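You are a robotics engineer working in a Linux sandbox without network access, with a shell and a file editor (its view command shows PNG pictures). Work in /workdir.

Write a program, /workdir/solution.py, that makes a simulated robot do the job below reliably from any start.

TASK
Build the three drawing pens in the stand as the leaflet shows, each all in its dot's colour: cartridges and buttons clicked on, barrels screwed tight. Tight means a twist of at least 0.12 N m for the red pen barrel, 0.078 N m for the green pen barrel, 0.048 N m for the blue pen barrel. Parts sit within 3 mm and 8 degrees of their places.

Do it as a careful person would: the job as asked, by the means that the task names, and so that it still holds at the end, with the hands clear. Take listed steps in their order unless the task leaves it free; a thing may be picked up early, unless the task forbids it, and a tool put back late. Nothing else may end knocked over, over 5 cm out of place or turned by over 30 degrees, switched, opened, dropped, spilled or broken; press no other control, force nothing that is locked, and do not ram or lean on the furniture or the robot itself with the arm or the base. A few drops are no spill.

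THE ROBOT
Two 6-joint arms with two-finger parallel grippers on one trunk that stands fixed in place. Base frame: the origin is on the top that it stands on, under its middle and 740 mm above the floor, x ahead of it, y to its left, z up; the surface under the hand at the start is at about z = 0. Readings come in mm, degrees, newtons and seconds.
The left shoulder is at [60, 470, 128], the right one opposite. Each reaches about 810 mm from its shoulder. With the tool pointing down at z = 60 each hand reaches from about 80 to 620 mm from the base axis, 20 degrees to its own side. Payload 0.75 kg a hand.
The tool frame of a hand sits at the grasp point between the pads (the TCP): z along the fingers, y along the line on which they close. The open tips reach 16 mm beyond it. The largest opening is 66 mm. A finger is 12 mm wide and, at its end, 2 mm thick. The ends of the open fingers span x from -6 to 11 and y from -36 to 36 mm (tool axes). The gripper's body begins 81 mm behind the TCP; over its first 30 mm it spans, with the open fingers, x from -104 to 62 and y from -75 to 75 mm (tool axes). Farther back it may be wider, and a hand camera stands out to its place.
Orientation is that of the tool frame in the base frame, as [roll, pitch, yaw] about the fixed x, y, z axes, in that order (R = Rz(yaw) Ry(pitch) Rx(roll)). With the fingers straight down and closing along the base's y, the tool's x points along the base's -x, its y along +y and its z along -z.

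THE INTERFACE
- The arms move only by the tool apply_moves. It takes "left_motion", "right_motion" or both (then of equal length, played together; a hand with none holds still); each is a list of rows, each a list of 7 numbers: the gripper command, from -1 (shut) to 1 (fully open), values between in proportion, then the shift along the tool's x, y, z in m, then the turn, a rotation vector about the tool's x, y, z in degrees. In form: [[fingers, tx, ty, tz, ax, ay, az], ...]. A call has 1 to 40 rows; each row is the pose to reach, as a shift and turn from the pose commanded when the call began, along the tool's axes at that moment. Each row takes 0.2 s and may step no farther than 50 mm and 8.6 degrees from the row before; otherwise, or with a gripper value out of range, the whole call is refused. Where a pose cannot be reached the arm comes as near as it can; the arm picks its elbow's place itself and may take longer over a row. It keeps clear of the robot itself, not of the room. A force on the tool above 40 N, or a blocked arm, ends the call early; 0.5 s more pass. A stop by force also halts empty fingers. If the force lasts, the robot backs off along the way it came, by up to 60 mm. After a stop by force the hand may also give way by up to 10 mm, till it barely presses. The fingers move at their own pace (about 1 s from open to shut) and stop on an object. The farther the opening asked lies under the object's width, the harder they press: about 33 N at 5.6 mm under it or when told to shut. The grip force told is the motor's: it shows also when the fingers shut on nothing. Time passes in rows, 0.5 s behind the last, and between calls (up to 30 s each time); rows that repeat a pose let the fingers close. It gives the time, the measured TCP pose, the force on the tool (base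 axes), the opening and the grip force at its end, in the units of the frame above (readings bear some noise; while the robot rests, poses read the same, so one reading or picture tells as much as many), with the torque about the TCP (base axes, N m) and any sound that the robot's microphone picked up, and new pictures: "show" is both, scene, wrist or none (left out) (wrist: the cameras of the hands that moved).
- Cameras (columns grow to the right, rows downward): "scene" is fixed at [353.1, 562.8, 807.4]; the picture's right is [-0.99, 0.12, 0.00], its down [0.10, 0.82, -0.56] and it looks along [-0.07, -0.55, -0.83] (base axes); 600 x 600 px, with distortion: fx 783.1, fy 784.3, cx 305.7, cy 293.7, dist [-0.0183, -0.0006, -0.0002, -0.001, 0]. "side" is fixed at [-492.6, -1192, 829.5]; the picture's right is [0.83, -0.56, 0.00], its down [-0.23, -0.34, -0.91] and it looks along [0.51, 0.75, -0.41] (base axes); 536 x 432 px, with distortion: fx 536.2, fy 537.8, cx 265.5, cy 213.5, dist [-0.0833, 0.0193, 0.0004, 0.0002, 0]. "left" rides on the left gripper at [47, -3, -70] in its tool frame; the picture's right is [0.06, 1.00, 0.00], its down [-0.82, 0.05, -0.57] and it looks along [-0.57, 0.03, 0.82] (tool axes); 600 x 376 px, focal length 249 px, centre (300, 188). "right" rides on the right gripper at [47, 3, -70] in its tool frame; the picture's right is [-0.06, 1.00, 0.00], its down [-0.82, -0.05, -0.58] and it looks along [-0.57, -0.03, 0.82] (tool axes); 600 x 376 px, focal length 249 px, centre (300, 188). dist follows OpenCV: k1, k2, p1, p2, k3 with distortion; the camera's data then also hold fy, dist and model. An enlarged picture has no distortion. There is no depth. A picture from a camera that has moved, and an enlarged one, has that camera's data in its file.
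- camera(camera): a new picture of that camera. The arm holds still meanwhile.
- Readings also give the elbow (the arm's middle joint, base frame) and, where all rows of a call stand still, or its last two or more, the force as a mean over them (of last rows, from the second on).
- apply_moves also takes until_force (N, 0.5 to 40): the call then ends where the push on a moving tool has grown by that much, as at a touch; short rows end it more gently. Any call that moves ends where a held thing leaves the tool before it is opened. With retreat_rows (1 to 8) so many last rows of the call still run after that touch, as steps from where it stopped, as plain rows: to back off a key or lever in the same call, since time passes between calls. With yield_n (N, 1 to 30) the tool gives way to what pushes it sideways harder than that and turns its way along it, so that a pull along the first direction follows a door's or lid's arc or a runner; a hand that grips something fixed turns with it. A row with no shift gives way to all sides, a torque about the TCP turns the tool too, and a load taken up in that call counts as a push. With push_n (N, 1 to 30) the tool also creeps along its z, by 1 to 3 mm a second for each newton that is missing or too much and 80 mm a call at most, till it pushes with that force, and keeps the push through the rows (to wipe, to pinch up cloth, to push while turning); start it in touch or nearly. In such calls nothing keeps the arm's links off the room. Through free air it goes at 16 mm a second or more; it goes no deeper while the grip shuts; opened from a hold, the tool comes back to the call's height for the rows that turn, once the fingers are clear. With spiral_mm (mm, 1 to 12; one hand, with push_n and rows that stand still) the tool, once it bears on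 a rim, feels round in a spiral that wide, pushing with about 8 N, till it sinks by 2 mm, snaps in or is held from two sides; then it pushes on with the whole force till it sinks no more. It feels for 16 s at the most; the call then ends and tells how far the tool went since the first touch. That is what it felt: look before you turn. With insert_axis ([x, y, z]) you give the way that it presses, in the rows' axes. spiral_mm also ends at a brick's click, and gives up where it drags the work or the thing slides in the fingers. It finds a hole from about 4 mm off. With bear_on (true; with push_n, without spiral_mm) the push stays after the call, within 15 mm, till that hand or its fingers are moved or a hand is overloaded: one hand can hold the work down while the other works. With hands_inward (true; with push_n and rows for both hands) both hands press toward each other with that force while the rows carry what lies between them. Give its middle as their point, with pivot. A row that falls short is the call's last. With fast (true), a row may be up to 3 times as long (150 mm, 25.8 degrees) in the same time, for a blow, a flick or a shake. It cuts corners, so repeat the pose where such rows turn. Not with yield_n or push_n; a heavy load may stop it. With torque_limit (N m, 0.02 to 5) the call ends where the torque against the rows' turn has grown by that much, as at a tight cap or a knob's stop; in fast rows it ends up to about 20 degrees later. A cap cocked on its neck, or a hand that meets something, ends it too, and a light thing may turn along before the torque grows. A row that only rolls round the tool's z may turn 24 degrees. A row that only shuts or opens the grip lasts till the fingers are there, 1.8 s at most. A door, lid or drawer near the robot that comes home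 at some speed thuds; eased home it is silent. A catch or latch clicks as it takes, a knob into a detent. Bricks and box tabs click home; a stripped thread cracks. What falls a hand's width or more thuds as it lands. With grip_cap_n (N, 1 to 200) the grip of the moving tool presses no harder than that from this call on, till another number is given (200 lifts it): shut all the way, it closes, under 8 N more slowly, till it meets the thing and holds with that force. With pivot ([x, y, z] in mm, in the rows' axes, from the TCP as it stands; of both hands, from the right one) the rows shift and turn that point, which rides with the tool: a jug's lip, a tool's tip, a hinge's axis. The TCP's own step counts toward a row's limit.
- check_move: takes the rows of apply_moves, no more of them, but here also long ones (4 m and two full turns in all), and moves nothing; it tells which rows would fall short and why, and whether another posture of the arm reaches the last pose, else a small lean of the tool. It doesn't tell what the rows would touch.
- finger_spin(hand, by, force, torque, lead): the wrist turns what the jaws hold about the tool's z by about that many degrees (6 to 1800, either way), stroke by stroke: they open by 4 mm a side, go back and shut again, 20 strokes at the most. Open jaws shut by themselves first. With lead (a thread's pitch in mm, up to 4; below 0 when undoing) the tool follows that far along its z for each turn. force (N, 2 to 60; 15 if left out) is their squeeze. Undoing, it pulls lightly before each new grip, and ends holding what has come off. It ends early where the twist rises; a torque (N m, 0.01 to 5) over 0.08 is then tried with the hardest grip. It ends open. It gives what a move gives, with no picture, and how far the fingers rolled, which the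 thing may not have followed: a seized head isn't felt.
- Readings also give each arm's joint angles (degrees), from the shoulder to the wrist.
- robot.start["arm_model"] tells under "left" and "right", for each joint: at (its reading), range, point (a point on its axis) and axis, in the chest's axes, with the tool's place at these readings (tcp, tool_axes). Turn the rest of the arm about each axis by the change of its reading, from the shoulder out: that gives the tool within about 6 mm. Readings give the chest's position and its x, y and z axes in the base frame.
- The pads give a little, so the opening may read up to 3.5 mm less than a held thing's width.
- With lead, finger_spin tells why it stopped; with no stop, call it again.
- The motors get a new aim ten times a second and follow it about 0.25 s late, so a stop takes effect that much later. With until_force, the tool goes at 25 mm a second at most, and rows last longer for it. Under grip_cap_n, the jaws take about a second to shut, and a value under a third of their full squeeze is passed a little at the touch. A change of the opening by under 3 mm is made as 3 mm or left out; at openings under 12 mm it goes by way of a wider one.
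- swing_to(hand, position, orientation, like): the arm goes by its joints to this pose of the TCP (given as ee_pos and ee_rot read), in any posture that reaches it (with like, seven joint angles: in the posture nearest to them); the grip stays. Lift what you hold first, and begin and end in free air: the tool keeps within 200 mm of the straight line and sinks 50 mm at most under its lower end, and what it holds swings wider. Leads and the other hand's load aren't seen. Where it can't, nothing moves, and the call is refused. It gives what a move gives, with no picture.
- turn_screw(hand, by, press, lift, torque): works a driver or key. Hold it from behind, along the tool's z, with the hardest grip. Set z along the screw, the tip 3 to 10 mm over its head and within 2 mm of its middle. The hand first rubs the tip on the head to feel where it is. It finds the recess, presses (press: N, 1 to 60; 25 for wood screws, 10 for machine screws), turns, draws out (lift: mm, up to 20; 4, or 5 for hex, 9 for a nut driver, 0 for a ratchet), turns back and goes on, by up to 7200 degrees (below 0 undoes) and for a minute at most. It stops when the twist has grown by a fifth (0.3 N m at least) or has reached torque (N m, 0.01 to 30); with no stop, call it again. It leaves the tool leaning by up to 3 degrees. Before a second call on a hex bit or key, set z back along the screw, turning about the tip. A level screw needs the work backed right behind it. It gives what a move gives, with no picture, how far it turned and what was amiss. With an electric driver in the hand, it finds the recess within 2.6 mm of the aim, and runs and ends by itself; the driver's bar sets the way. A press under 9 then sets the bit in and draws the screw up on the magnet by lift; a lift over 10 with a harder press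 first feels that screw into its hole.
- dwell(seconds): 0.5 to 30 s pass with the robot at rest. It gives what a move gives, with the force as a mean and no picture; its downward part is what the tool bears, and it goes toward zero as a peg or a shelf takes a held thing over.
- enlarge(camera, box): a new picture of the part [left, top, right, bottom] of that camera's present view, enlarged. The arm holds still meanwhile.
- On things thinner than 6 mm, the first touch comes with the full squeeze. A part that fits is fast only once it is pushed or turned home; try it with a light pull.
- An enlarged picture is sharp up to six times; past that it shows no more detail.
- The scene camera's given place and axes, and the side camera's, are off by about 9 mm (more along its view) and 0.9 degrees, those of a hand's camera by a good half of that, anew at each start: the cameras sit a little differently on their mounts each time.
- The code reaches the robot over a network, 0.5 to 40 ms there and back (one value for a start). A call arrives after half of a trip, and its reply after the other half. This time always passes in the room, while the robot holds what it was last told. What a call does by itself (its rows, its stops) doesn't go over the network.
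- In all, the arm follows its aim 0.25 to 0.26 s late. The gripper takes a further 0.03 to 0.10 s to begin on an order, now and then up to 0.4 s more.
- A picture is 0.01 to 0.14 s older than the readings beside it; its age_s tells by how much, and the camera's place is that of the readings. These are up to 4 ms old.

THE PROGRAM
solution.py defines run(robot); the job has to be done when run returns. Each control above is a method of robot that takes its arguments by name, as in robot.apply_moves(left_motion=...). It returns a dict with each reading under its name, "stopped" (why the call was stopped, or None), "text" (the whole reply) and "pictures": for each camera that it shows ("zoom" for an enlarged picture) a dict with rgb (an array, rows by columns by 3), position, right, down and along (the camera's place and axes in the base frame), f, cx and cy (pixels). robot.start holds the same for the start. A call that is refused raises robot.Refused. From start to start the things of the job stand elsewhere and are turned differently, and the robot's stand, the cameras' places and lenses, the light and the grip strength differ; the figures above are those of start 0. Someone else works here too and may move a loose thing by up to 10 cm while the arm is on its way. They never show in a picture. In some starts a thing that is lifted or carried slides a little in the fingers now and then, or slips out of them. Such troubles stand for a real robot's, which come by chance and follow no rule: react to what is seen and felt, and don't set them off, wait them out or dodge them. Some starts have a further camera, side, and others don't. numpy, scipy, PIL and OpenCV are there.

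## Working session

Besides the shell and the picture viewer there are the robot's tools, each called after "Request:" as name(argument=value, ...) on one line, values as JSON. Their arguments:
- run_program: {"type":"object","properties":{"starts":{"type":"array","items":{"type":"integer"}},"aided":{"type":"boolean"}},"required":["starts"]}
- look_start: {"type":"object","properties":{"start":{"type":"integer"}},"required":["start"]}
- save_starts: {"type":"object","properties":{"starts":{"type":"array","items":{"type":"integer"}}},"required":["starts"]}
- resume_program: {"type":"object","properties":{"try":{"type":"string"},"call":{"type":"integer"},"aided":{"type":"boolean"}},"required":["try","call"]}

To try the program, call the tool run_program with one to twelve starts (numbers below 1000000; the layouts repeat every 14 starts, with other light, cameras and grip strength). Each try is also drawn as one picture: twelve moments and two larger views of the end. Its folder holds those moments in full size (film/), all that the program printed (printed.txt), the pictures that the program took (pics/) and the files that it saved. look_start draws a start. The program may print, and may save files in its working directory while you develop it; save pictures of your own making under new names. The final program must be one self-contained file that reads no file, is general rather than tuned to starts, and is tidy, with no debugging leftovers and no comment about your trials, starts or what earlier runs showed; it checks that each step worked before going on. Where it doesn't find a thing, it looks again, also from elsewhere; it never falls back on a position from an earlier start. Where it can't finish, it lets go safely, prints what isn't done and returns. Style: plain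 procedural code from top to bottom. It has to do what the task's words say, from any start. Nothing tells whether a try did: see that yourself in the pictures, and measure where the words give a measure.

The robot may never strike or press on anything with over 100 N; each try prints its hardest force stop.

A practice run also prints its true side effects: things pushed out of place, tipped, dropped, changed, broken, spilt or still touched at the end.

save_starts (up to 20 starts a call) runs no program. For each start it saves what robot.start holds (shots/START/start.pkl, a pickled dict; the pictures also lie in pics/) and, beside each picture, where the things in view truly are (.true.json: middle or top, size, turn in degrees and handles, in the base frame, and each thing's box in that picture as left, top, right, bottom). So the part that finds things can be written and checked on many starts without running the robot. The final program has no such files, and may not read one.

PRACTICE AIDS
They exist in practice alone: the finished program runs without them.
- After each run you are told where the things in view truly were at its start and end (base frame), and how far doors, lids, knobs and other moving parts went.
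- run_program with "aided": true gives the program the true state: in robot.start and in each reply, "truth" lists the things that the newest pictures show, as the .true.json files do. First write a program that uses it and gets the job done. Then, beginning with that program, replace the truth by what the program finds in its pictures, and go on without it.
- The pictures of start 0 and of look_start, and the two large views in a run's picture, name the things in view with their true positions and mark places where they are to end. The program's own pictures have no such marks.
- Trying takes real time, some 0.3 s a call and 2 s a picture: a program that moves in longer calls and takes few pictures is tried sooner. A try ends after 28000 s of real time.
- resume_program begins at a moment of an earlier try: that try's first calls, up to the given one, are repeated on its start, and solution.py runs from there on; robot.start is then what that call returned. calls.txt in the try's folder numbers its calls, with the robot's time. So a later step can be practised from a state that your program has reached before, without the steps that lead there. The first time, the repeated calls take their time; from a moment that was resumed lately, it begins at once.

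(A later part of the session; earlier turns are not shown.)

Request:
run_program(starts=[0,1,4,5,6,7,8,10], aided=true)

```text
start 0: the program ran to its end; ended at 1672 s after 999 calls; force stops 0; side effects: none; picture: runs/030_start0/film.png
truly, at the start (base frame, mm): red nib unit middle [450.0, 75.0, 20.0], turned 11.0 degrees; green nib unit middle [465.0, 19.0, 20.0], turned 137.0 degrees; blue nib unit middle [239.0, 184.0, 20.0], turned 83.0 degrees; red ink cartridge middle [395.0, 210.0, 40.0], turned -90.0 degrees; red pen barrel middle [395.0, -130.0, 55.0], turned -90.0 degrees; red end button middle [470.0, -221.0, 20.0], turned 113.0 degrees; green ink cartridge middle [395.0, 320.0, 40.0], turned -90.0 degrees; green pen barrel middle [395.0, -185.0, 55.0], turned -90.0 degrees; green end button middle [395.0, -101.0, 20.0], turned 107.0 degrees; blue ink cartridge middle [395.0, 265.0, 40.0], turned -90.0 degrees; blue pen barrel middle [395.0, -240.0, 55.0], turned -90.0 degrees; blue end button middle [432.0, -294.0, 20.0], turned 47.0 degrees; pen stand middle [345.0, 40.0, 30.0], turned -90.0 degrees; pen parts board middle [345.0, 40.0, 19.0], turned -90.0 degrees; drawing pen set leaflet middle [610.0, 40.0, 133.0], turned -90.0 degrees
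truly, at the end (base frame, mm): red nib unit middle [353.0, 100.0, 47.0], turned -152.0 degrees; green nib unit middle [353.0, 40.0, 47.0], turned -153.0 degrees; blue nib unit middle [352.0, -20.0, 47.0], turned -33.0 degrees; red ink cartridge middle [353.0, 100.0, 91.0], turned -103.0 degrees; red pen barrel middle [353.0, 100.0, 100.0], turned 169.0 degrees; red end button middle [353.0, 100.0, 141.0], turned 53.0 degrees; green pen barrel middle [353.0, 40.0, 100.0], turned 108.0 degrees; green end button middle [353.0, 40.0, 141.0], turned 58.0 degrees; blue ink cartridge middle [352.0, -20.0, 91.0], turned 17.0 degrees; blue pen barrel middle [352.0, -20.0, 100.0], turned 47.0 degrees; blue end button middle [352.0, -20.0, 141.0], turned 167.0 degrees
the right arm has no free way
the green barrel does not go on
the right arm has no free way
the right arm has no free way
All three pens are built.

start 1: the program ran to its end; ended at 1683 s after 1029 calls; force stops 0; side effects: none; picture: runs/030_start1/film.png
truly, at the start (base frame, mm): red nib unit middle [389.0, 254.0, 20.0], turned -163.0 degrees; green nib unit middle [424.0, 36.0, 20.0], turned -122.0 degrees; blue nib unit middle [337.0, 396.0, 8.0], turned -124.0 degrees; red ink cartridge middle [345.0, 210.0, 40.0], turned -90.0 degrees; red pen barrel middle [345.0, -130.0, 55.0], turned -90.0 degrees; red end button middle [387.0, -243.0, 20.0], turned 93.0 degrees; green ink cartridge middle [345.0, 320.0, 40.0], turned -90.0 degrees; green pen barrel middle [345.0, -185.0, 55.0], turned -90.0 degrees; green end button middle [366.0, -34.0, 20.0], turned 45.0 degrees; blue ink cartridge middle [345.0, 265.0, 40.0], turned -90.0 degrees; blue pen barrel middle [345.0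, -240.0, 55.0], turned -90.0 degrees; blue end button middle [205.0, -112.0, 20.0], turned 12.0 degrees
truly, at the end (base frame, mm): red nib unit middle [303.0, 101.0, 47.0], turned -153.0 degrees; green nib unit middle [303.0, 41.0, 47.0], turned 27.0 degrees; blue nib unit middle [302.0, -19.0, 47.0], turned 87.0 degrees; red ink cartridge middle [303.0, 101.0, 91.0], turned -115.0 degrees; red pen barrel middle [303.0, 101.0, 100.0], turned 117.0 degrees; red end button middle [387.0, -243.0, 20.0], turned 94.0 degrees; green ink cartridge middle [303.0, 41.0, 91.0], turned -123.0 degrees; green pen barrel middle [303.0, 41.0, 100.0], turned 86.0 degrees; green end button middle [303.0, 41.0, 141.0], turned -65.0 degrees; blue ink cartridge middle [302.0, -19.0, 91.0], turned 136.0 degrees; blue pen barrel middle [302.0, -19.0, 100.0], turned 126.0 degrees; blue end button middle [302.0, -19.0, 141.0], turned -58.0 degrees
the red barrel does not go on
the right arm has no free way
the right arm has no free way
the right arm has no free way
the right arm has no free way
Not built in: red barrel, red button

start 4: the program ran to its end; ended at 2258 s after 1232 calls; force stops 0; side effects: none; picture: runs/030_start4/film.png
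truly, at the start (base frame, mm): red nib unit middle [350.0, 223.0, 20.0], turned -5.0 degrees; green nib unit middle [424.0, 237.0, 20.0], turned -105.0 degrees; blue nib unit middle [363.0, 330.0, 20.0], turned 47.0 degrees; red ink cartridge middle [395.0, 210.0, 40.0], turned -90.0 degrees; red pen barrel middle [395.0, -130.0, 55.0], turned -90.0 degrees; red end button middle [236.0, -217.0, 20.0], turned 10.0 degrees; green ink cartridge middle [395.0, 320.0, 40.0], turned -90.0 degrees; green pen barrel middle [395.0, -185.0, 55.0], turned -90.0 degrees; green end button middle [412.0, 71.0, 20.0], turned 78.0 degrees; blue ink cartridge middle [395.0, 265.0, 40.0], turned -90.0 degrees; blue pen barrel middle [395.0, -240.0, 55.0], turned -90.0 degrees; blue end button middle [412.0, -289.0, 20.0], turned 96.0 degrees; pen stand middle [345.0, 40.0, 30.0], turned -90.0 degrees; pen parts board middle [345.0, 40.0, 19.0], turned -90.0 degrees
truly, at the end (base frame, mm): red nib unit middle [353.0, 100.0, 47.0], turned -152.0 degrees; green nib unit middle [353.0, 40.0, 47.0], turned -154.0 degrees; blue nib unit middle [353.0, -20.0, 47.0], turned 28.0 degrees; red ink cartridge middle [353.0, 100.0, 91.0], turned -103.0 degrees; red pen barrel middle [353.0, 100.0, 100.0], turned 173.0 degrees; red end button middle [353.0, 100.0, 141.0], turned 151.0 degrees; green ink cartridge middle [353.0, 40.0, 91.0], turned -143.0 degrees; green pen barrel middle [353.0, 40.0, 100.0], turned 110.0 degrees; green end button middle [225.0, 40.0, 20.0], turned 8.0 degrees; blue ink cartridge middle [353.0, -20.0, 91.0], turned 18.0 degrees; blue pen barrel middle [353.0, -20.0, 100.0], turned 58.0 degrees; blue end button middle [353.0, -20.0, 141.0], turned -113.0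 degrees
the right arm has no free way
the green barrel does not go on
the right arm has no free way
the right arm has no free way
the right arm has no free way
the right arm has no free way
the right arm has no free way
the right arm has no free way
Not built in: green button

start 5: the program ran to its end; ended at 1662 s after 1074 calls; force stops 0; side effects: none; picture: runs/030_start5/film.png
truly, at the start (base frame, mm): red nib unit middle [388.0, 34.0, 20.0], turned -1.0 degrees; green nib unit middle [286.0, 217.0, 20.0], turned -142.0 degrees; blue nib unit middle [233.0, 356.0, 20.0], turned 148.0 degrees; red ink cartridge middle [345.0, 210.0, 40.0], turned -90.0 degrees; red pen barrel middle [345.0, -130.0, 55.0], turned -90.0 degrees; red end button middle [430.0, -255.0, 20.0], turned -173.0 degrees; green ink cartridge middle [345.0, 320.0, 40.0], turned -90.0 degrees; green pen barrel middle [345.0, -185.0, 55.0], turned -90.0 degrees; green end button middle [294.0, 166.0, 20.0], turned -116.0 degrees; blue ink cartridge middle [345.0, 265.0, 40.0], turned -90.0 degrees; blue pen barrel middle [345.0, -240.0, 55.0], turned -90.0 degrees; blue end button middle [397.0, -198.0, 20.0], turned -90.0 degrees
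truly, at the end (base frame, mm): red nib unit middle [303.0, 101.0, 47.0], turned -154.0 degrees; green nib unit middle [303.0, 41.0, 47.0], turned 28.0 degrees; blue nib unit middle [302.0, -19.0, 47.0], turned -33.0 degrees; red ink cartridge middle [303.0, 101.0, 92.0], turned -114.0 degrees; red pen barrel middle [303.0, 101.0, 100.0], turned 124.0 degrees; red end button middle [430.0, -255.0, 20.0], turned -173.0 degrees; green ink cartridge middle [303.0, 41.0, 91.0], turned -123.0 degrees; green pen barrel middle [303.0, 41.0, 100.0], turned -6.0 degrees; green end button middle [294.0, 166.0, 20.0], turned -116.0 degrees; blue ink cartridge middle [302.0, -20.0, 91.0], turned 136.0 degrees; blue pen barrel middle [302.0, -19.0, 100.0], turned 37.0 degrees; blue end button middle [302.0, -19.0, 141.0], turned 48.0 degrees
the red barrel does not go on
the green barrel does not go on
the right arm has no free way
the right arm has no free way
the right arm has no free way
the right arm has no free way
the right arm has no free way
the right arm has no free way
the right arm has no free way
the right arm has no free way
Not built in: red barrel, green barrel, red button, green button

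start 6: the program ran to its end; ended at 1732 s after 1107 calls; force stops 0; side effects: none; picture: runs/030_start6/film.png
truly, at the start (base frame, mm): red nib unit middle [369.0, 179.0, 20.0], turned -32.0 degrees; green nib unit middle [305.0, 162.0, 26.0], turned 60.0 degrees; blue nib unit middle [218.0, 338.0, 20.0], turned -47.0 degrees; red ink cartridge middle [395.0, 210.0, 40.0], turned -90.0 degrees; red pen barrel middle [395.0, -130.0, 55.0], turned -90.0 degrees; red end button middle [422.0, -197.0, 20.0], turned -174.0 degrees; green ink cartridge middle [395.0, 320.0, 40.0], turned -90.0 degrees; green pen barrel middle [395.0, -185.0, 55.0], turned -90.0 degrees; green end button middle [464.0, -16.0, 20.0], turned 88.0 degrees; blue ink cartridge middle [395.0, 265.0, 40.0], turned -90.0 degrees; blue pen barrel middle [395.0, -240.0, 55.0], turned -90.0 degrees; blue end button middle [197.0, -26.0, 20.0], turned 155.0 degrees; pen stand middle [345.0, 40.0, 30.0], turned -90.0 degrees
truly, at the end (base frame, mm): red nib unit middle [352.0, 101.0, 47.0], turned -153.0 degrees; green nib unit middle [352.0, 41.0, 47.0], turned 26.0 degrees; blue nib unit middle [352.0, -19.0, 47.0], turned -33.0 degrees; red ink cartridge middle [352.0, 101.0, 91.0], turned -104.0 degrees; red pen barrel middle [352.0, 101.0, 100.0], turned -149.0 degrees; red end button middle [352.0, 101.0, 141.0], turned 76.0 degrees; green ink cartridge middle [352.0, 41.0, 91.0], turned -125.0 degrees; green pen barrel middle [352.0, 41.0, 100.0], turned 26.0 degrees; green end button middle [464.0, -16.0, 20.0], turned 88.0 degrees; blue ink cartridge middle [352.0, -19.0, 91.0], turned -64.0 degrees; blue pen barrel middle [352.0, -19.0, 100.0],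 turned 157.0 degrees; blue end button middle [352.0, -19.0, 141.0], turned 14.0 degrees
the right arm has no free way
the right arm has no free way
the green barrel does not go on
the right arm has no free way
the right arm has no free way
the right arm has no free way
the right arm has no free way
Not built in: green barrel, green button

start 7: the program ran to its end; ended at 1492 s after 859 calls; force stops 0; side effects: none; picture: runs/030_start7/film.png
truly, at the start (base frame, mm): red nib unit middle [369.0, 263.0, 20.0], turned 113.0 degrees; green nib unit middle [357.0, 168.0, 20.0], turned -49.0 degrees; blue nib unit middle [222.0, 343.0, 20.0], turned -82.0 degrees; red ink cartridge middle [395.0, 210.0, 40.0], turned -90.0 degrees; red pen barrel middle [395.0, -130.0, 55.0], turned -90.0 degrees; red end button middle [206.0, -113.0, 20.0], turned 179.0 degrees; green ink cartridge middle [395.0, 320.0, 40.0], turned -90.0 degrees; green pen barrel middle [395.0, -185.0, 55.0], turned -90.0 degrees; green end button middle [436.0, 90.0, 20.0], turned -30.0 degrees; blue ink cartridge middle [395.0, 265.0, 40.0], turned -90.0 degrees; blue pen barrel middle [395.0, -240.0, 55.0], turned -90.0 degrees; blue end button middle [202.0, -160.0, 20.0], turned -157.0 degrees
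truly, at the end (base frame, mm): red nib unit middle [352.0, 101.0, 47.0], turned -153.0 degrees; green nib unit middle [352.0, 41.0, 47.0], turned 28.0 degrees; blue nib unit middle [222.0, 343.0, 20.0], turned -82.0 degrees; red ink cartridge middle [352.0, 101.0, 91.0], turned -113.0 degrees; red pen barrel middle [352.0, 101.0, 100.0], turned -11.0 degrees; red end button middle [352.0, 101.0, 141.0], turned -83.0 degrees; green ink cartridge middle [352.0, 41.0, 91.0], turned -123.0 degrees; green pen barrel middle [352.0, 41.0, 100.0], turned -63.0 degrees; green end button middle [352.0, 41.0, 141.0], turned 111.0 degrees; blue ink cartridge middle [395.0, 265.0, 40.0], turned -90.0 degrees; blue pen barrel middle [395.0, -240.0, 55.0], turned -90.0 degrees; blue end button middle [202.0, -160.0, 20.0], turned -156.0 degrees
the fingers do not get round the blue nib unit
the fingers do not get round the blue nib unit
the fingers do not get round the blue nib unit
the fingers do not get round the blue nib unit
the fingers do not get round the blue nib unit
the right arm has no free way
the green barrel does not go on
the left arm has no free way
the left arm has no free way
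the green barrel is nowhere to be seen
the green barrel does not go on
Not built in: blue nib unit, blue cartridge, blue barrel, blue button

start 8: the program ran to its end; ended at 1875 s after 1313 calls; force stops 0; side effects: none; picture: runs/030_start8/film.png
truly, at the start (base frame, mm): red nib unit middle [277.0, 109.0, 20.0], turned -87.0 degrees; green nib unit middle [461.0, 297.0, 20.0], turned -40.0 degrees; blue nib unit middle [196.0, 372.0, 20.0], turned -17.0 degrees; red ink cartridge middle [395.0, 260.0, 40.0], turned -90.0 degrees; red pen barrel middle [395.0, -80.0, 55.0], turned -90.0 degrees; red end button middle [209.0, -150.0, 20.0], turned 63.0 degrees; green ink cartridge middle [395.0, 370.0, 40.0], turned -90.0 degrees; green pen barrel middle [395.0, -135.0, 55.0], turned -90.0 degrees; green end button middle [493.0, 122.0, 20.0], turned 89.0 degrees; blue ink cartridge middle [395.0, 315.0, 40.0], turned -90.0 degrees; blue pen barrel middle [395.0, -190.0, 55.0], turned -90.0 degrees; blue end button middle [365.0, -264.0, 7.0], turned 179.0 degrees
truly, at the end (base frame, mm): red nib unit middle [352.0, 151.0, 47.0], turned -153.0 degrees; green nib unit middle [352.0, 91.0, 47.0], turned -153.0 degrees; blue nib unit middle [352.0, 31.0, 47.0], turned 28.0 degrees; red ink cartridge middle [352.0, 151.0, 91.0], turned -113.0 degrees; red pen barrel middle [352.0, 151.0, 100.0], turned 55.0 degrees; red end button middle [352.0, 151.0, 141.0], turned -126.0 degrees; green ink cartridge middle [352.0, 91.0, 91.0], turned -124.0 degrees; green pen barrel middle [352.0, 91.0, 100.0], turned -152.0 degrees; green end button middle [352.0, 91.0, 141.0], turned -141.0 degrees; blue ink cartridge middle [352.0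, 31.0, 91.0], turned -123.0 degrees; blue pen barrel middle [352.0, 31.0, 100.0], turned 157.0 degrees; blue end button middle [352.0, 31.0, 141.0], turned -89.0 degrees
the red barrel does not go on
the right arm has no free way
the blue barrel does not go on
the red button does not go on
All three pens are built.

start 10: the program ran to its end; ended at 1609 s after 1030 calls; force stops 0; side effects: none; picture: runs/030_start10/film.png
truly, at the start (base frame, mm): red nib unit middle [304.0, 177.0, 20.0], turned 167.0 degrees; green nib unit middle [279.0, 87.0, 20.0], turned -136.0 degrees; blue nib unit middle [431.0, 310.0, 20.0], turned 100.0 degrees; red ink cartridge middle [395.0, 210.0, 40.0], turned -90.0 degrees; red pen barrel middle [395.0, -130.0, 55.0], turned -90.0 degrees; red end button middle [459.0, -292.0, 20.0], turned -100.0 degrees; green ink cartridge middle [395.0, 320.0, 40.0], turned -90.0 degrees; green pen barrel middle [395.0, -185.0, 55.0], turned -90.0 degrees; green end button middle [457.0, 57.0, 20.0], turned 146.0 degrees; blue ink cartridge middle [395.0, 265.0, 40.0], turned -90.0 degrees; blue pen barrel middle [395.0, -240.0, 55.0], turned -90.0 degrees; blue end button middle [204.0, -167.0, 20.0], turned 161.0 degrees; pen stand middle [345.0, 40.0, 30.0], turned -90.0 degrees
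truly, at the end (base frame, mm): red nib unit middle [353.0, 100.0, 47.0], turned -150.0 degrees; green nib unit middle [352.0, 40.0, 47.0], turned 26.0 degrees; blue nib unit middle [352.0, -20.0, 47.0], turned -33.0 degrees; red ink cartridge middle [353.0, 100.0, 91.0], turned -101.0 degrees; red pen barrel middle [353.0, 100.0, 100.0], turned -150.0 degrees; red end button middle [353.0, 100.0, 141.0], turned -160.0 degrees; green ink cartridge middle [352.0, 40.0, 91.0], turned -125.0 degrees; green pen barrel middle [352.0, 40.0, 100.0], turned -110.0 degrees; green end button middle [457.0, 57.0, 20.0], turned 146.0 degrees; blue ink cartridge middle [352.0, -20.0, 91.0], turned 105.0 degrees; blue pen barrel middle [352.0, -20.0, 100.0], turned -169.0 degrees; blue end button middle [352.0, -20.0, 141.0], turned 41.0 degrees
the green barrel does not go on
the right arm has no free way
the right arm has no free way
the right arm has no free way
the right arm has no free way
Not built in: green barrel, green button
```

```bash
cd /workdir; grep -v "rest \|roll " runs/030_start0/log.txt | awk '/BEGIN green barrel/{f=1} f' | head -70 | cut -c1-200
```

```text
[472 t875] BEGIN green barrel
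[472 t875] plan green barrel right build merit -1.1 tilt 30 q [  63.   28.   75.  -11.   51. -150.] cpu 0.2
[484 t897] picked 12.9
[487 t909]   post [-0.44 -0.85 -0.29] dist 148 cpu 0.7
[492 t910]   pen green cartridge o [ 7.4 -0.5 66.3] mid [ 6.7 -1.7 94.3] ax [-1.4 -2.5] head -120 sc 134 sh [0.   0.97] shift [ 0.   0.   0.3 -0.3] [0.3, 1.0]
[498 t912]   pen green cartridge o [ 7.4 -0.7 66.4] mid [ 6.7 -1.9 94.3] ax [-1.4 -2.4] head -120 sc 128 sh [0.   0.95] shift [ 0.   0.   0.3 -0.2] [0.3, 1.0]
[504 t914]   pen green cartridge o [ 7.7  0.  66.7] mid [ 7.4 -0.5 94.7] ax [-0.6 -1. ] head -121 sc 133 sh [0.   0.97] shift [ 0.   0.   0.1 -0. ] [0.3, 1.0]
[508 t927]   post [ 0.91 -0.34 -0.25] dist 238 cpu 0.8
[513 t928]   pen green cartridge o [ 8.  -0.1 66.6] mid [ 8.7 -0.2 94.6] ax [ 1.4 -0.3] head -12 sc 130 sh [0.   0.96] shift [ 0.   0.  -0.1 -0.1] [0.3, 1.0]
[519 t930]   pen green cartridge o [ 8.5 -0.4 66.4] mid [ 9.8 -0.9 94.3] ax [ 2.8 -0.9] head -18 sc 134 sh [0.   0.97] shift [ 0.   0.  -0.2 -0.3] [0.3, 1.0]
[525 t932]   pen green cartridge o [ 8.3 -0.1 66.5] mid [ 9.1 -0.3 94.5] ax [ 1.8 -0.5] head -15 sc 136 sh [0.   0.97] shift [ 0.   0.  -0.  -0.2] [0.3, 1.0]
[527 t941]   post [ 0.21 -0.9  -0.38] dist 194 cpu 0.6
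[532 t942]   pen green cartridge o [ 8.  -0.4 66.3] mid [ 8.  -1.1 94.3] ax [ 0.  -1.4] head -88 sc 117 sh [0.   0.96] shift [ 0.  0.  0. -0.] [0.3, 0.3]
[538 t944]   pen green cartridge o [ 8.  -0.3 66.4] mid [ 8.1 -0.9 94.4] ax [ 0.2 -1.2] head -82 sc 120 sh [0.   0.96] shift [ 0.  0.  0. -0.] [0.3, 0.3]
[544 t946]   pen green cartridge o [ 7.9 -0.2 66.6] mid [ 8.  -0.6 94.6] ax [ 0.1 -0.9] head -83 sc 122 sh [0.   0.97] shift [ 0.  0.  0. -0.] [0.3, 0.3]
[546 t953]   post [-0.66 -0.7  -0.28] dist 186 cpu 0.7
[551 t954]   pen green cartridge o [ 7.2 -0.6 66.2] mid [ 6.3 -1.5 94.1] ax [-1.8 -1.9] head -133 sc 134 sh [0.   0.97] shift [ 0.   0.  -0.  -0.1] [0.3, 0.3]
[557 t956]   pen green cartridge o [ 7.7 -0.1 66.6] mid [ 7.3 -0.5 94.6] ax [-0.7 -0.8] head -133 sc 135 sh [0.   0.97] shift [ 0.  0.  0. -0.] [0.3, 0.3]
[563 t958]   pen green cartridge o [ 7.3 -0.4 66.4] mid [ 6.7 -1.1 94.4] ax [-1.2 -1.4] head -132 sc 135 sh [0.   0.97] shift [ 0.  0. -0. -0.] [0.3, 0.3]
[563 t958] SETBACK in finish the green barrel does not go on
[563 t958] clear hand left
[565 t960] clear hand right
[575 t982] put down [-120.    0.   12.]
[575 t982] BEGIN blue barrel
[575 t982] plan blue barrel right build merit -0.6 tilt 15 q [  60.   31.   65.   -9.   77. -117.] cpu 0.2
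[590 t1000] picked 13.3
[593 t1015]   post [-0.06 -0.97 -0.25] dist 192 cpu 0.5
[598 t1015]   pen blue cartridge o [  7.9 -60.5  67. ] mid [  7.8 -61.2  95. ] ax [-0.1 -1.5] head -93 sc 107 sh [0.77 0.96] shift [-0.  -0.  -0.1 -0.1] [0.3, 1.0]
[598 t1015]   hand blue barrel o [  7.6 -63.6 128.7] mid [  7.3 -63.2 166.7] ax [-0.4  0.7] head 121 sc 196 sh [0.83 0.97] shift [-0.  -0.1 -0.2  0. ] cut [-0.  -0.2 -0.  -0.3  0.3 -0. ] open 13.3
[604 t1020]   peck IN n 6 [-0.8 -1.3 45.3] [0.7 1.7]
[608 t1026]   press False n 4 [0.5 2.1 3.6] [-0.1  0.2]
[614 t1030]   pen blue barrel o [  7.8 -60.1  64.6] mid [  7.8 -60.1 102.6] ax [ 0.1 -0. ] head -17 sc 193 sh [0.75 0.94] shift [ 0.  -0.   0.  -0.4] [0.3, 1.0]
[614 t1030]   inspect 3.6
[620 t1043]   pen blue barrel o [  8.2 -60.2  64.5] mid [  8.  -60.2 102.5] ax [-0.3  0. ] head 174 sc 104 sh [0.87] shift [ 0. -0.] [0.2]
[624 t1047]   grip right 13.3 [  6.86 -60.54 122.81]
[631 t1064]   pen blue barrel o [  8.5 -60.   64.2] mid [  8.5 -60.  102.2] ax [-0.   0.1] head 108 sc 79 sh [0.79] shift [-0. -0.] [0.2]
[635 t1068]   grip right 13.3 [  6.79 -60.81 122.86]
[642 t1092]   pen blue barrel o [  8.6 -59.9  63.5] mid [  8.6 -59.8 101.5] ax [-0.   0.1] head 102 sc 101 sh [0.86] shift [-0. -0.] [0.2]
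[647 t1096]   grip right 13.3 [  6.89 -59.95 125.3 ]
[654 t1113]   pen blue barrel o [  8.6 -59.9  62.5] mid [  8.5 -59.9 100.5] ax [-0.1  0.1] head 151 sc 95 sh [0.85] shift [-0. -0.] [0.2]
[657 t1117]   grip right 13.3 [  8.63 -61.02 124.74]
   [658 t1129 apply_moves] stopped in row 39 (right hand): the torque grew by the amount asked; the commanded pose is now the measured on []
[666 t1137]   tighten 0.130 wanted 0.107
[670 t1147]   post [-0.61 -0.75 -0.25] dist 192 cpu 0.5
[673 t1148]   pen blue barrel o [  8.  -59.7  61.2] mid [  8.  -59.8  99.2] ax [ 0.  -0.2] head -88 sc 255 sh [0.83 0.94] shift [-0.1  0.1 -0.2 -0.1] [0.3, 0.3]
[673 t1148]   inspect 0.2
[673 t1148] DONE blue barrel
[673 t1148] BEGIN red barrel
[680 t1171]   pen red barrel o [ 8.1 59.6 61.8] mid [ 8.1 59.5 99.8] ax [-0.  -0.1] head -97 sc 96 sh [0.84] shift [ 0. -0.] [0.2]
[687 t1177]   grip left 12.9 [  7.13  60.81 121.93]
   [688 t1178 apply_moves] stopped in row 3 (left hand): the torque grew by the amount asked; the commanded pose is now the measured one []
[696 t1185]   tighten 0.213 wanted 0.201
[701 t1199]   post [ 0.86  0.44 -0.25] dist 188 cpu 0.5
[704 t1200]   pen red barrel o [ 8.  59.7 61.3] mid [ 8.1 59.8 99.3] ax [0.1 0.2] head 70 sc 269 sh [0.81 0.97] shift [ 0.   0.  -0.1 -0.1] [0.3, 0.3]
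[704 t1200]   inspect 0.3
[704 t1200] DONE red barrel
[704 t1200] BEGIN green barrel
[704 t1200] plan green barrel left build merit -0.5 tilt 15 q [ -51.   30.   68.  -12.   76. -109.] cpu 0.3
[719 t1227] picked 13.3
[723 t1244]   post [ 0.88  0.39 -0.25] dist 187 cpu 0.5
[728 t1244]   pen green cartridge o [ 7.8  0.1 67. ] mid [ 8.2  0.  95. ] ax [ 0.7 -0.1] head -12 sc 141 sh [0.67 0.97] shift [-0.  -0.   0.1  0.2] [0.3, 1.0]
[728 t1244]   hand green barrel o [ 11.2  -2.8 134.2] mid [ 10.8  -2.  172.2] ax [-0.6  1.2] head 115 sc 201 sh [0.89 0.89] shift [ 0.  0. -0. -0.] cut [ 0.1 -0.3 -0.4 -0.3  0.3  0. ] open 13.3
[731 t1248]   peck IN n 3 [-0.7  1.1 46.6] [ 1.2 -1.1]
[735 t1253]   press False n 4 [-0.4 -0.2  3.6] [0.2 0.3]
[741 t1258]   pen green barrel o [ 7.4 -0.1 64.9] mid [  7.7  -0.  102.9] ax [0.4 0.2] head 22 sc 270 sh [0.84 0.95] shift [-0.  -0.1 -0.1 -0.2] [0.3, 1.0]
[741 t1258]   inspect 3.9
[748 t1273]   pen green barrel o [ 7.9 -0.3 65.1] mid [  7.9  -0.2 103.1] ax [-0.1  0.2] head 113 sc 119 sh [0.9] shift [-0. -0.] [0.2]
[754 t1279]   grip left 13.3 [  7.64   0.45 127.93]
[761 t1296]   pen green barrel o [ 8.1 -0.5 64.4] mid [  8.1  -0.4 102.4] ax [-0.1  0.1] head 120 sc 101 sh [0.87] shift [-0. -0.] [0.2]
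[766 t1301]   grip left 13.3 [  8.57  -0.54 124.5 ]
```

```bash
cd /workdir && for s in 0 1 4 5 6 7 8 10; do echo "== $s"; grep -v "rest \|roll " runs/030_start$s/log.txt | grep -B2 "no free way" | grep -v "^--" | cut -c1-140 | head -7; done
```

```text
== 0
   [454 t858 apply_moves] stopped in row 35 (left hand): the torque grew by the amount asked; the commanded pose is now the measured one []
[466 t869]   tighten 0.204 wanted 0.201
[469 t872] SETBACK in post_watcher the right arm has no free way
   [787 t1362 apply_moves] stopped in row 35 (left hand): the torque grew by the amount asked; the commanded pose is now the measured one []
[796 t1370]   tighten 0.158 wanted 0.146
[799 t1373] SETBACK in post_watcher the right arm has no free way
   [813 t1396 apply_moves] stopped in row 3 (left hand): the torque grew by the amount asked; the commanded pose is now the measured one []
== 1
   [833 t1439 apply_moves] stopped in row 39 (left hand): the torque grew by the amount asked; the commanded pose is now the measured one []
[845 t1450]   tighten 0.204 wanted 0.201
[848 t1453] SETBACK in post_watcher the right arm has no free way
   [865 t1480 apply_moves] stopped in row 4 (left hand): the torque grew by the amount asked; the commanded pose is now the measured one []
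[871 t1485]   tighten 0.230 wanted 0.201
[874 t1489] SETBACK in post_watcher the right arm has no free way
   [887 t1503 apply_moves] stopped in row 3 (left hand): the torque grew by the amount asked; the commanded pose is now the measured one []
== 4
   [639 t1326 apply_moves] stopped in row 35 (left hand): the torque grew by the amount asked; the commanded pose is now the measured one []
[648 t1334]   tighten 0.213 wanted 0.201
[651 t1338] SETBACK in post_watcher the right arm has no free way
[883 t1659] plan green barrel left build merit -0.5 tilt 15 q [ -51.   29.   68.  -13.   76. -110.] cpu 0.3
[895 t1685] picked 13.2
[897 t1692] SETBACK in post_watcher the right arm has no free way
[1063 t1954] plan green button left build merit -0.4 tilt 0 q [-57.  34.  55.   1.  91. 152.] cpu 0.5
== 5
   [735 t1201 apply_moves] stopped in row 36 (left hand): the torque grew by the amount asked; the commanded pose is now the measured one []
[746 t1211]   tighten 0.209 wanted 0.201
[749 t1214] SETBACK in post_watcher the right arm has no free way
   [843 t1378 apply_moves] stopped in row 34 (left hand): the torque grew by the amount asked; the commanded pose is now the measured one []
[852 t1386]   tighten 0.151 wanted 0.146
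[855 t1390] SETBACK in post_watcher the right arm has no free way
   [868 t1412 apply_moves] stopped in row 3 (left hand): the torque grew by the amount asked; the commanded pose is now the measured one []
== 6
[393 t639] plan blue cartridge left build merit -0.6 tilt 15 q [ -55.   38.   57.   -9.   76. -142.] cpu 0.2
[404 t659] picked 7.2
[406 t666] SETBACK in post_watcher the right arm has no free way
   [547 t916 apply_moves] stopped in row 36 (left hand): the torque grew by the amount asked; the commanded pose is now the measured one []
[557 t926]   tighten 0.206 wanted 0.201
[560 t929] SETBACK in post_watcher the right arm has no free way
   [952 t1523 apply_moves] stopped in row 35 (left hand): the torque grew by the amount asked; the commanded pose is now the measured one []
== 7
   [388 t728 apply_moves] stopped in row 36 (left hand): the torque grew by the amount asked; the commanded pose is now the measured one []
[398 t737]   tighten 0.202 wanted 0.201
[401 t741] SETBACK in post_watcher the right arm has no free way
[497 t834] clear hand left
[499 t836] clear hand right
[500 t837] SETBACK in park the left arm has no free way
[500 t837] clear hand right
== 8
   [679 t1044 apply_moves] stopped in row 36 (left hand): the torque grew by the amount asked; the commanded pose is now the measured one []
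[685 t1050]   tighten 0.150 wanted 0.146
[688 t1053] SETBACK in post_watcher the right arm has no free way
== 10
[709 t1180]   pen green cartridge o [ 7.9  0.4 66.6] mid [ 7.4  0.9 94.6] ax [-1.1  0.9] head 140 sc 131 sh [0.   0.97] shift [ 0.  0.  0. -
[715 t1182]   pen green cartridge o [ 7.8  0.4 66.5] mid [ 7.3  0.8 94.5] ax [-1.1  0.9] head 140 sc 131 sh [0.   0.97] shift [ 0.  0.  0. -
[716 t1184] SETBACK in post_watcher the right arm has no free way
   [810 t1356 apply_moves] stopped in row 36 (left hand): the torque grew by the amount asked; the commanded pose is now the measured one []
[817 t1362]   tighten 0.161 wanted 0.146
[820 t1366] SETBACK in post_watcher the right arm has no free way
   [837 t1390 apply_moves] stopped in row 3 (left hand): the torque grew by the amount asked; the commanded pose is now the measured one []
```

```bash
cd /workdir && grep -v "roll " runs/030_start7/log.txt | awk '/BEGIN red nib/{f=1} /BEGIN red cart/{exit} f' | grep -v "  hand\|  post\|  pen" | head -42 | cut -c1-170; grep -v "roll \|  pen " runs/030_start7/log.txt | awk '/\[497 /{f=1} f' | head -32 | cut -c1-170
```

```text
[75 t235] BEGIN red nib unit
[75 t235] plan red nib unit left drag merit 6.9 tilt 90 q [-35.   9. 115.  -4.  56.  27.] cpu 0.4
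[79 t249]   rest red nib unit o [ 23.4 230.4  19.5] mid [ 24.4 219.5  19.3] ax [  5.2 -57.1] head -85 sc 177 sh [0.88 0.77] shift [ 0. -0.  0. -0.]
[86 t260] dragged by [-26.  -0.   0.]
[86 t260] plan red nib unit left build merit -1.7 tilt 50 q [-32.  42.  71. -47.  94. -52.] cpu 0.0
[89 t268]   rest red nib unit o [  1.1 230.1  19.7] mid [  2.2 219.1  19.6] ax [  5.8 -57. ] head -84 sc 91 sh [0.88] shift [0. 0.] cut
[94 t274] picked 15.8
[105 t296]   peck IN n 4 [-0.3 -0.1  3.9] [ 1.2 -0. ]
[109 t300]   press False n 4 [ 0.3 -0.   0.2] [0.8 0.5]
[115 t304]   inspect 0.2
[115 t304] DONE red nib unit
[115 t304] BEGIN green nib unit
[115 t304] plan green nib unit left shift merit -1.7 tilt 90 q [ -67.   27.   90.   -4.   63. -105.] cpu 0.5
[120 t322]   rest green nib unit o [ 17.2 122.6  18.7] mid [  9.9 130.8  19.2] ax [-38.1  42.7] head 132 sc 187 sh [0.8  0.89] shift [-0.  -0.  -0.4  0.2]
[125 t329] picked 15.9
[131 t340] put down [-111.57    7.07   19.5 ]
[131 t340] plan green nib unit left build merit -1.6 tilt 45 q [-70.  42.  68.  40.  84.  70.] cpu 0.0
[134 t344]   rest green nib unit o [-110.2    7.4   19.1] mid [-118.7    0.4   19.3] ax [-44.4 -36.2] head -141 sc 71 sh [0.79] shift [-0.  0.]
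[144 t354] picked 15.8
[155 t378]   peck IN n 4 [-0.2  0.3  2.9] [ 0.3 -1.1]
[159 t382]   press False n 4 [-0.   0.1 -0.3] [-0.6 -0.6]
[165 t386]   inspect 0.0
[165 t386] DONE green nib unit
[165 t386] BEGIN blue nib unit
[165 t386] plan blue nib unit left build merit -4.7 tilt 45 q [-67.  27.  96.  52.  32. 102.] cpu 0.0
[170 t406]   rest blue nib unit o [-121.7  296.    19.6] mid [-123.2  306.9   19.5] ax [-8.  56.7] head 98 sc 224 sh [0.91 0.82] shift [ 0.   0.  -1.3  0.4] cut
   [174 t410 apply_moves]  ["left hand out of reach, approached as far as the arm can: row 1 (row 1: the arm would meet the robot's body; short by 5.0 mm and 0.0 degrees)
   [175 t411 apply_moves]  ["left hand out of reach, approached as far as the arm can: row 1 (row 1: the arm would meet the robot's body; short by 7.0 mm and 0.0 degrees)
   [176 t412 apply_moves]  ["left hand out of reach, approached as far as the arm can: row 1 (row 1: the arm would meet the robot's body; short by 6.0 mm and 0.0 degrees)
   [177 t413 apply_moves]  ["left hand out of reach, approached as far as the arm can: row 1 (row 1: the arm would meet the robot's body; short by 7.0 mm and 0.0 degrees)
   [178 t413 apply_moves]  ["left hand out of reach, approached as far as the arm can: row 1 (row 1: the arm would meet the robot's body; short by 6.0 mm and 0.0 degrees)
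   [179 t414 apply_moves]  ["left hand out of reach, approached as far as the arm can: row 1 (row 1: the arm would meet the robot's body; short by 7.0 mm and 0.0 degrees)
   [180 t415 apply_moves]  ["left hand out of reach, approached as far as the arm can: row 1 (row 1: the arm would meet the robot's body; short by 6.0 mm and 0.0 degrees)
   [181 t416 apply_moves]  ["left hand out of reach, approached as far as the arm can: row 1 (row 1: the arm would meet the robot's body; short by 7.0 mm and 0.0 degrees)
[181 t416] SETBACK in pick_up the fingers do not get round the blue nib unit
[181 t416] clear hand left
[183 t419] clear hand right
[184 t420] BEGIN blue nib unit
[184 t420] plan blue nib unit left build merit -4.7 tilt 45 q [-67.  27.  96.  52.  32. 102.] cpu 0.0
[187 t422]   rest blue nib unit o [-121.8  295.9   19.6] mid [-123.4  306.8   19.4] ax [-7.9 56.7] head 98 sc 233 sh [0.93 0.81] shift [ 0.  -0.  -1.1  0.6]
   [189 t426 apply_moves]  ["left hand out of reach, approached as far as the arm can: row 1 (row 1: the arm would meet the robot's body; short by 4.0 mm and 0.0 degrees)
   [190 t426 apply_moves]  ["left hand out of reach, approached as far as the arm can: row 1 (row 1: the arm would meet the robot's body; short by 7.0 mm and 0.0 degrees)
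[497 t834] SETBACK in finish the green barrel does not go on
[497 t834] clear hand left
[499 t836] clear hand right
[500 t837] SETBACK in park the left arm has no free way
[500 t837] clear hand right
[501 t838] SETBACK in park the left arm has no free way
[501 t838] BEGIN red barrel
[514 t869]   grip left 12.9 [  7.72  61.53 123.77]
   [515 t870 apply_moves] stopped in row 3 (left hand): the torque grew by the amount asked; the commanded pose is now the measured one []
[521 t876]   tighten 0.205 wanted 0.201
   [525 t888 apply_moves]  ['heard: thud']
[526 t890]   post [ 0.87  0.43 -0.25] dist 187 cpu 0.6
[529 t890]   inspect 0.1
[529 t890] DONE red barrel
[529 t890] BEGIN green barrel
[529 t890] searched, missing []
[529 t890] SETBACK in finish the green barrel is nowhere to be seen
[529 t890] clear hand left
[531 t894] clear hand right
[542 t916] put down [-120.    0.   12.]
[542 t916] BEGIN green barrel
[542 t916] plan green barrel left build merit -0.5 tilt 15 q [-60.  29.  68.  10.  78. 109.] cpu 0.3
[548 t934]   rest green barrel o [-115.9   -1.5   11.7] mid [-115.7   -1.4   49.7] ax [0.2 0.1] head 24 sc 0 sh [0.04] shift [0. 0.]
[580 t1061]   rest green barrel o [-175.4 -461.6    7.9] mid [-141.5 -478.8    7.4] ax [ 51.1 -25.9] head -27 sc 98 sh [0.75] shift [0.2 0.1]
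[580 t1061] searched, missing []
[580 t1061] plan green barrel right build merit -3.2 tilt 60 q [ 77.  39.  69. -63.  71.  99.] cpu 0.1
[584 t1077]   rest green barrel o [-179.1 -460.1    7.5] mid [-144.8 -476.5    7.6] ax [ 51.7 -24.7] head -26 sc 416 sh [0.98 0.95] shift [0.  0.  0.1 0.6]
[584 t1077] plan green barrel right build merit -3.3 tilt 60 q [ 77.  39.  69. -63.  71.  99.] cpu 0.1
[587 t1079]   rest green barrel o [-179.  -460.4    7.7] mid [-144.7 -476.8    7.8] ax [ 51.7 -24.8] head -26 sc 413 sh [0.98 0.95] shift [ 0.   0.  -0.2  0.5]
[593 t1086] picked 13.3
[597 t1103]   post [-0.42 -0.86 -0.29] dist 152 cpu 0.7
[616 t1116]   post [ 0.24 -0.89 -0.38] dist 238 cpu 0.6
```

```bash
cd /workdir && for s in 0 1 4 5 6 7 8 10; do echo "== $s"; grep -A2 "dragged" runs/030_start$s/log.txt | cut -c1-150; grep "plan .*drag" -A1 runs/030_start$s/log.txt | grep rest | cut -c1-150;  done; grep -h "peck" runs/030_start*/log.txt | wc -l;  grep -h "peck rim" runs/030_start*/log.txt | wc -l
```

```text
== 0
[931 t1557] dragged by [18.38 18.38  0.  ]
[931 t1557] plan green button right build merit -1.5 tilt 30 q [  63.   27.   71.  -10.   55. -152.] cpu 0.5
[934 t1563]   rest green button o [  68.4 -122.2   12.4] mid [  68.4 -122.3   19.9] ax [-0.2 -0.3] head -123 sc 47 sh [0.9] shift [-0.  0.]
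[925 t1547]   rest green button o [  50.4 -140.8   12.2] mid [  50.4 -140.9   19.7] ax [-0.2 -0.3] head -125 sc 101 sh [0.78 0.92] shift [ 0.   0.   0
== 1
== 4
[172 t439] dragged by [26.  0.  0.]
[172 t439] plan green nib unit left shift merit -1.8 tilt 90 q [-70.  28.  88.   1.  62.  68.] cpu 0.7
[175 t446]   rest green nib unit o [102.8 185.8  19.9] mid [105.6 196.5  19.6] ax [14.6 55.4] head 75 sc 95 sh [0.86] shift [0. 0.]
--
[247 t564] dragged by [16. -0.  0.]
[247 t564] plan blue nib unit left build merit -2.2 tilt 50 q [-71.  28.  98.  72.  31.  82.] cpu 0.0
[250 t571]   rest blue nib unit o [  5.  295.1  18.7] mid [  2.8 284.3  19.1] ax [-11.3 -56.1] head -101 sc 15 sh [0.46] shift [ 0. -0.]
[166 t429]   rest green nib unit o [ 77.  189.8  19.3] mid [ 79.9 200.4  19.5] ax [15.  55.3] head 75 sc 197 sh [0.92 0.8 ] shift [ 0.   0.  -0.   0.4
[235 t549]   rest blue nib unit o [-12.4 297.   19.7] mid [-13.8 286.1  19.6] ax [ -7.4 -56.8] head -97 sc 195 sh [0.94 0.8 ] shift [ 0.   0.   0.1 -0
== 5
[190 t436] dragged by [-22.52  13.     0.  ]
[190 t436] plan blue nib unit left shift merit -2.3 tilt 75 q [-73.  44.  61.  -8.  87. -32.] cpu 0.7
[193 t440]   rest blue nib unit o [-88.1 327.1  19.8] mid [-78.9 321.1  19.7] ax [ 48.1 -31.1] head -33 sc 76 sh [0.8] shift [ 0. -0.]
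[185 t426]   rest blue nib unit o [-68.  320.1  19.5] mid [-58.7 314.3  19.3] ax [ 48.5 -30.4] head -32 sc 190 sh [0.82 0.92] shift [ 0.  -0.1 -0.5 -0
== 6
== 7
[86 t260] dragged by [-26.  -0.   0.]
[86 t260] plan red nib unit left build merit -1.7 tilt 50 q [-32.  42.  71. -47.  94. -52.] cpu 0.0
[89 t268]   rest red nib unit o [  1.1 230.1  19.7] mid [  2.2 219.1  19.6] ax [  5.8 -57. ] head -84 sc 91 sh [0.88] shift [0. 0.] cut
[79 t249]   rest red nib unit o [ 23.4 230.4  19.5] mid [ 24.4 219.5  19.3] ax [  5.2 -57.1] head -85 sc 177 sh [0.88 0.77] shift [ 0. -0.  0. -0.]
== 8
== 10
[90 t256] dragged by [25.11 -6.73  0.  ]
[90 t256] plan red nib unit left shift merit -1.8 tilt 90 q [-66.  20. 103.  -4.  57.  74.] cpu 0.5
[93 t259]   rest red nib unit o [-26.1 126.5  19.5] mid [-15.4 124.   19.4] ax [ 55.8 -13. ] head -13 sc 128 sh [0.94] shift [ 0. -0.]
[80 t243]   rest red nib unit o [-47.7 138.7  19.6] mid [-37.  136.2  19.5] ax [ 55.8 -12.9] head -13 sc 148 sh [0.8  0.83] shift [ 0.  -0.  -0.2  0.2
143
57
```

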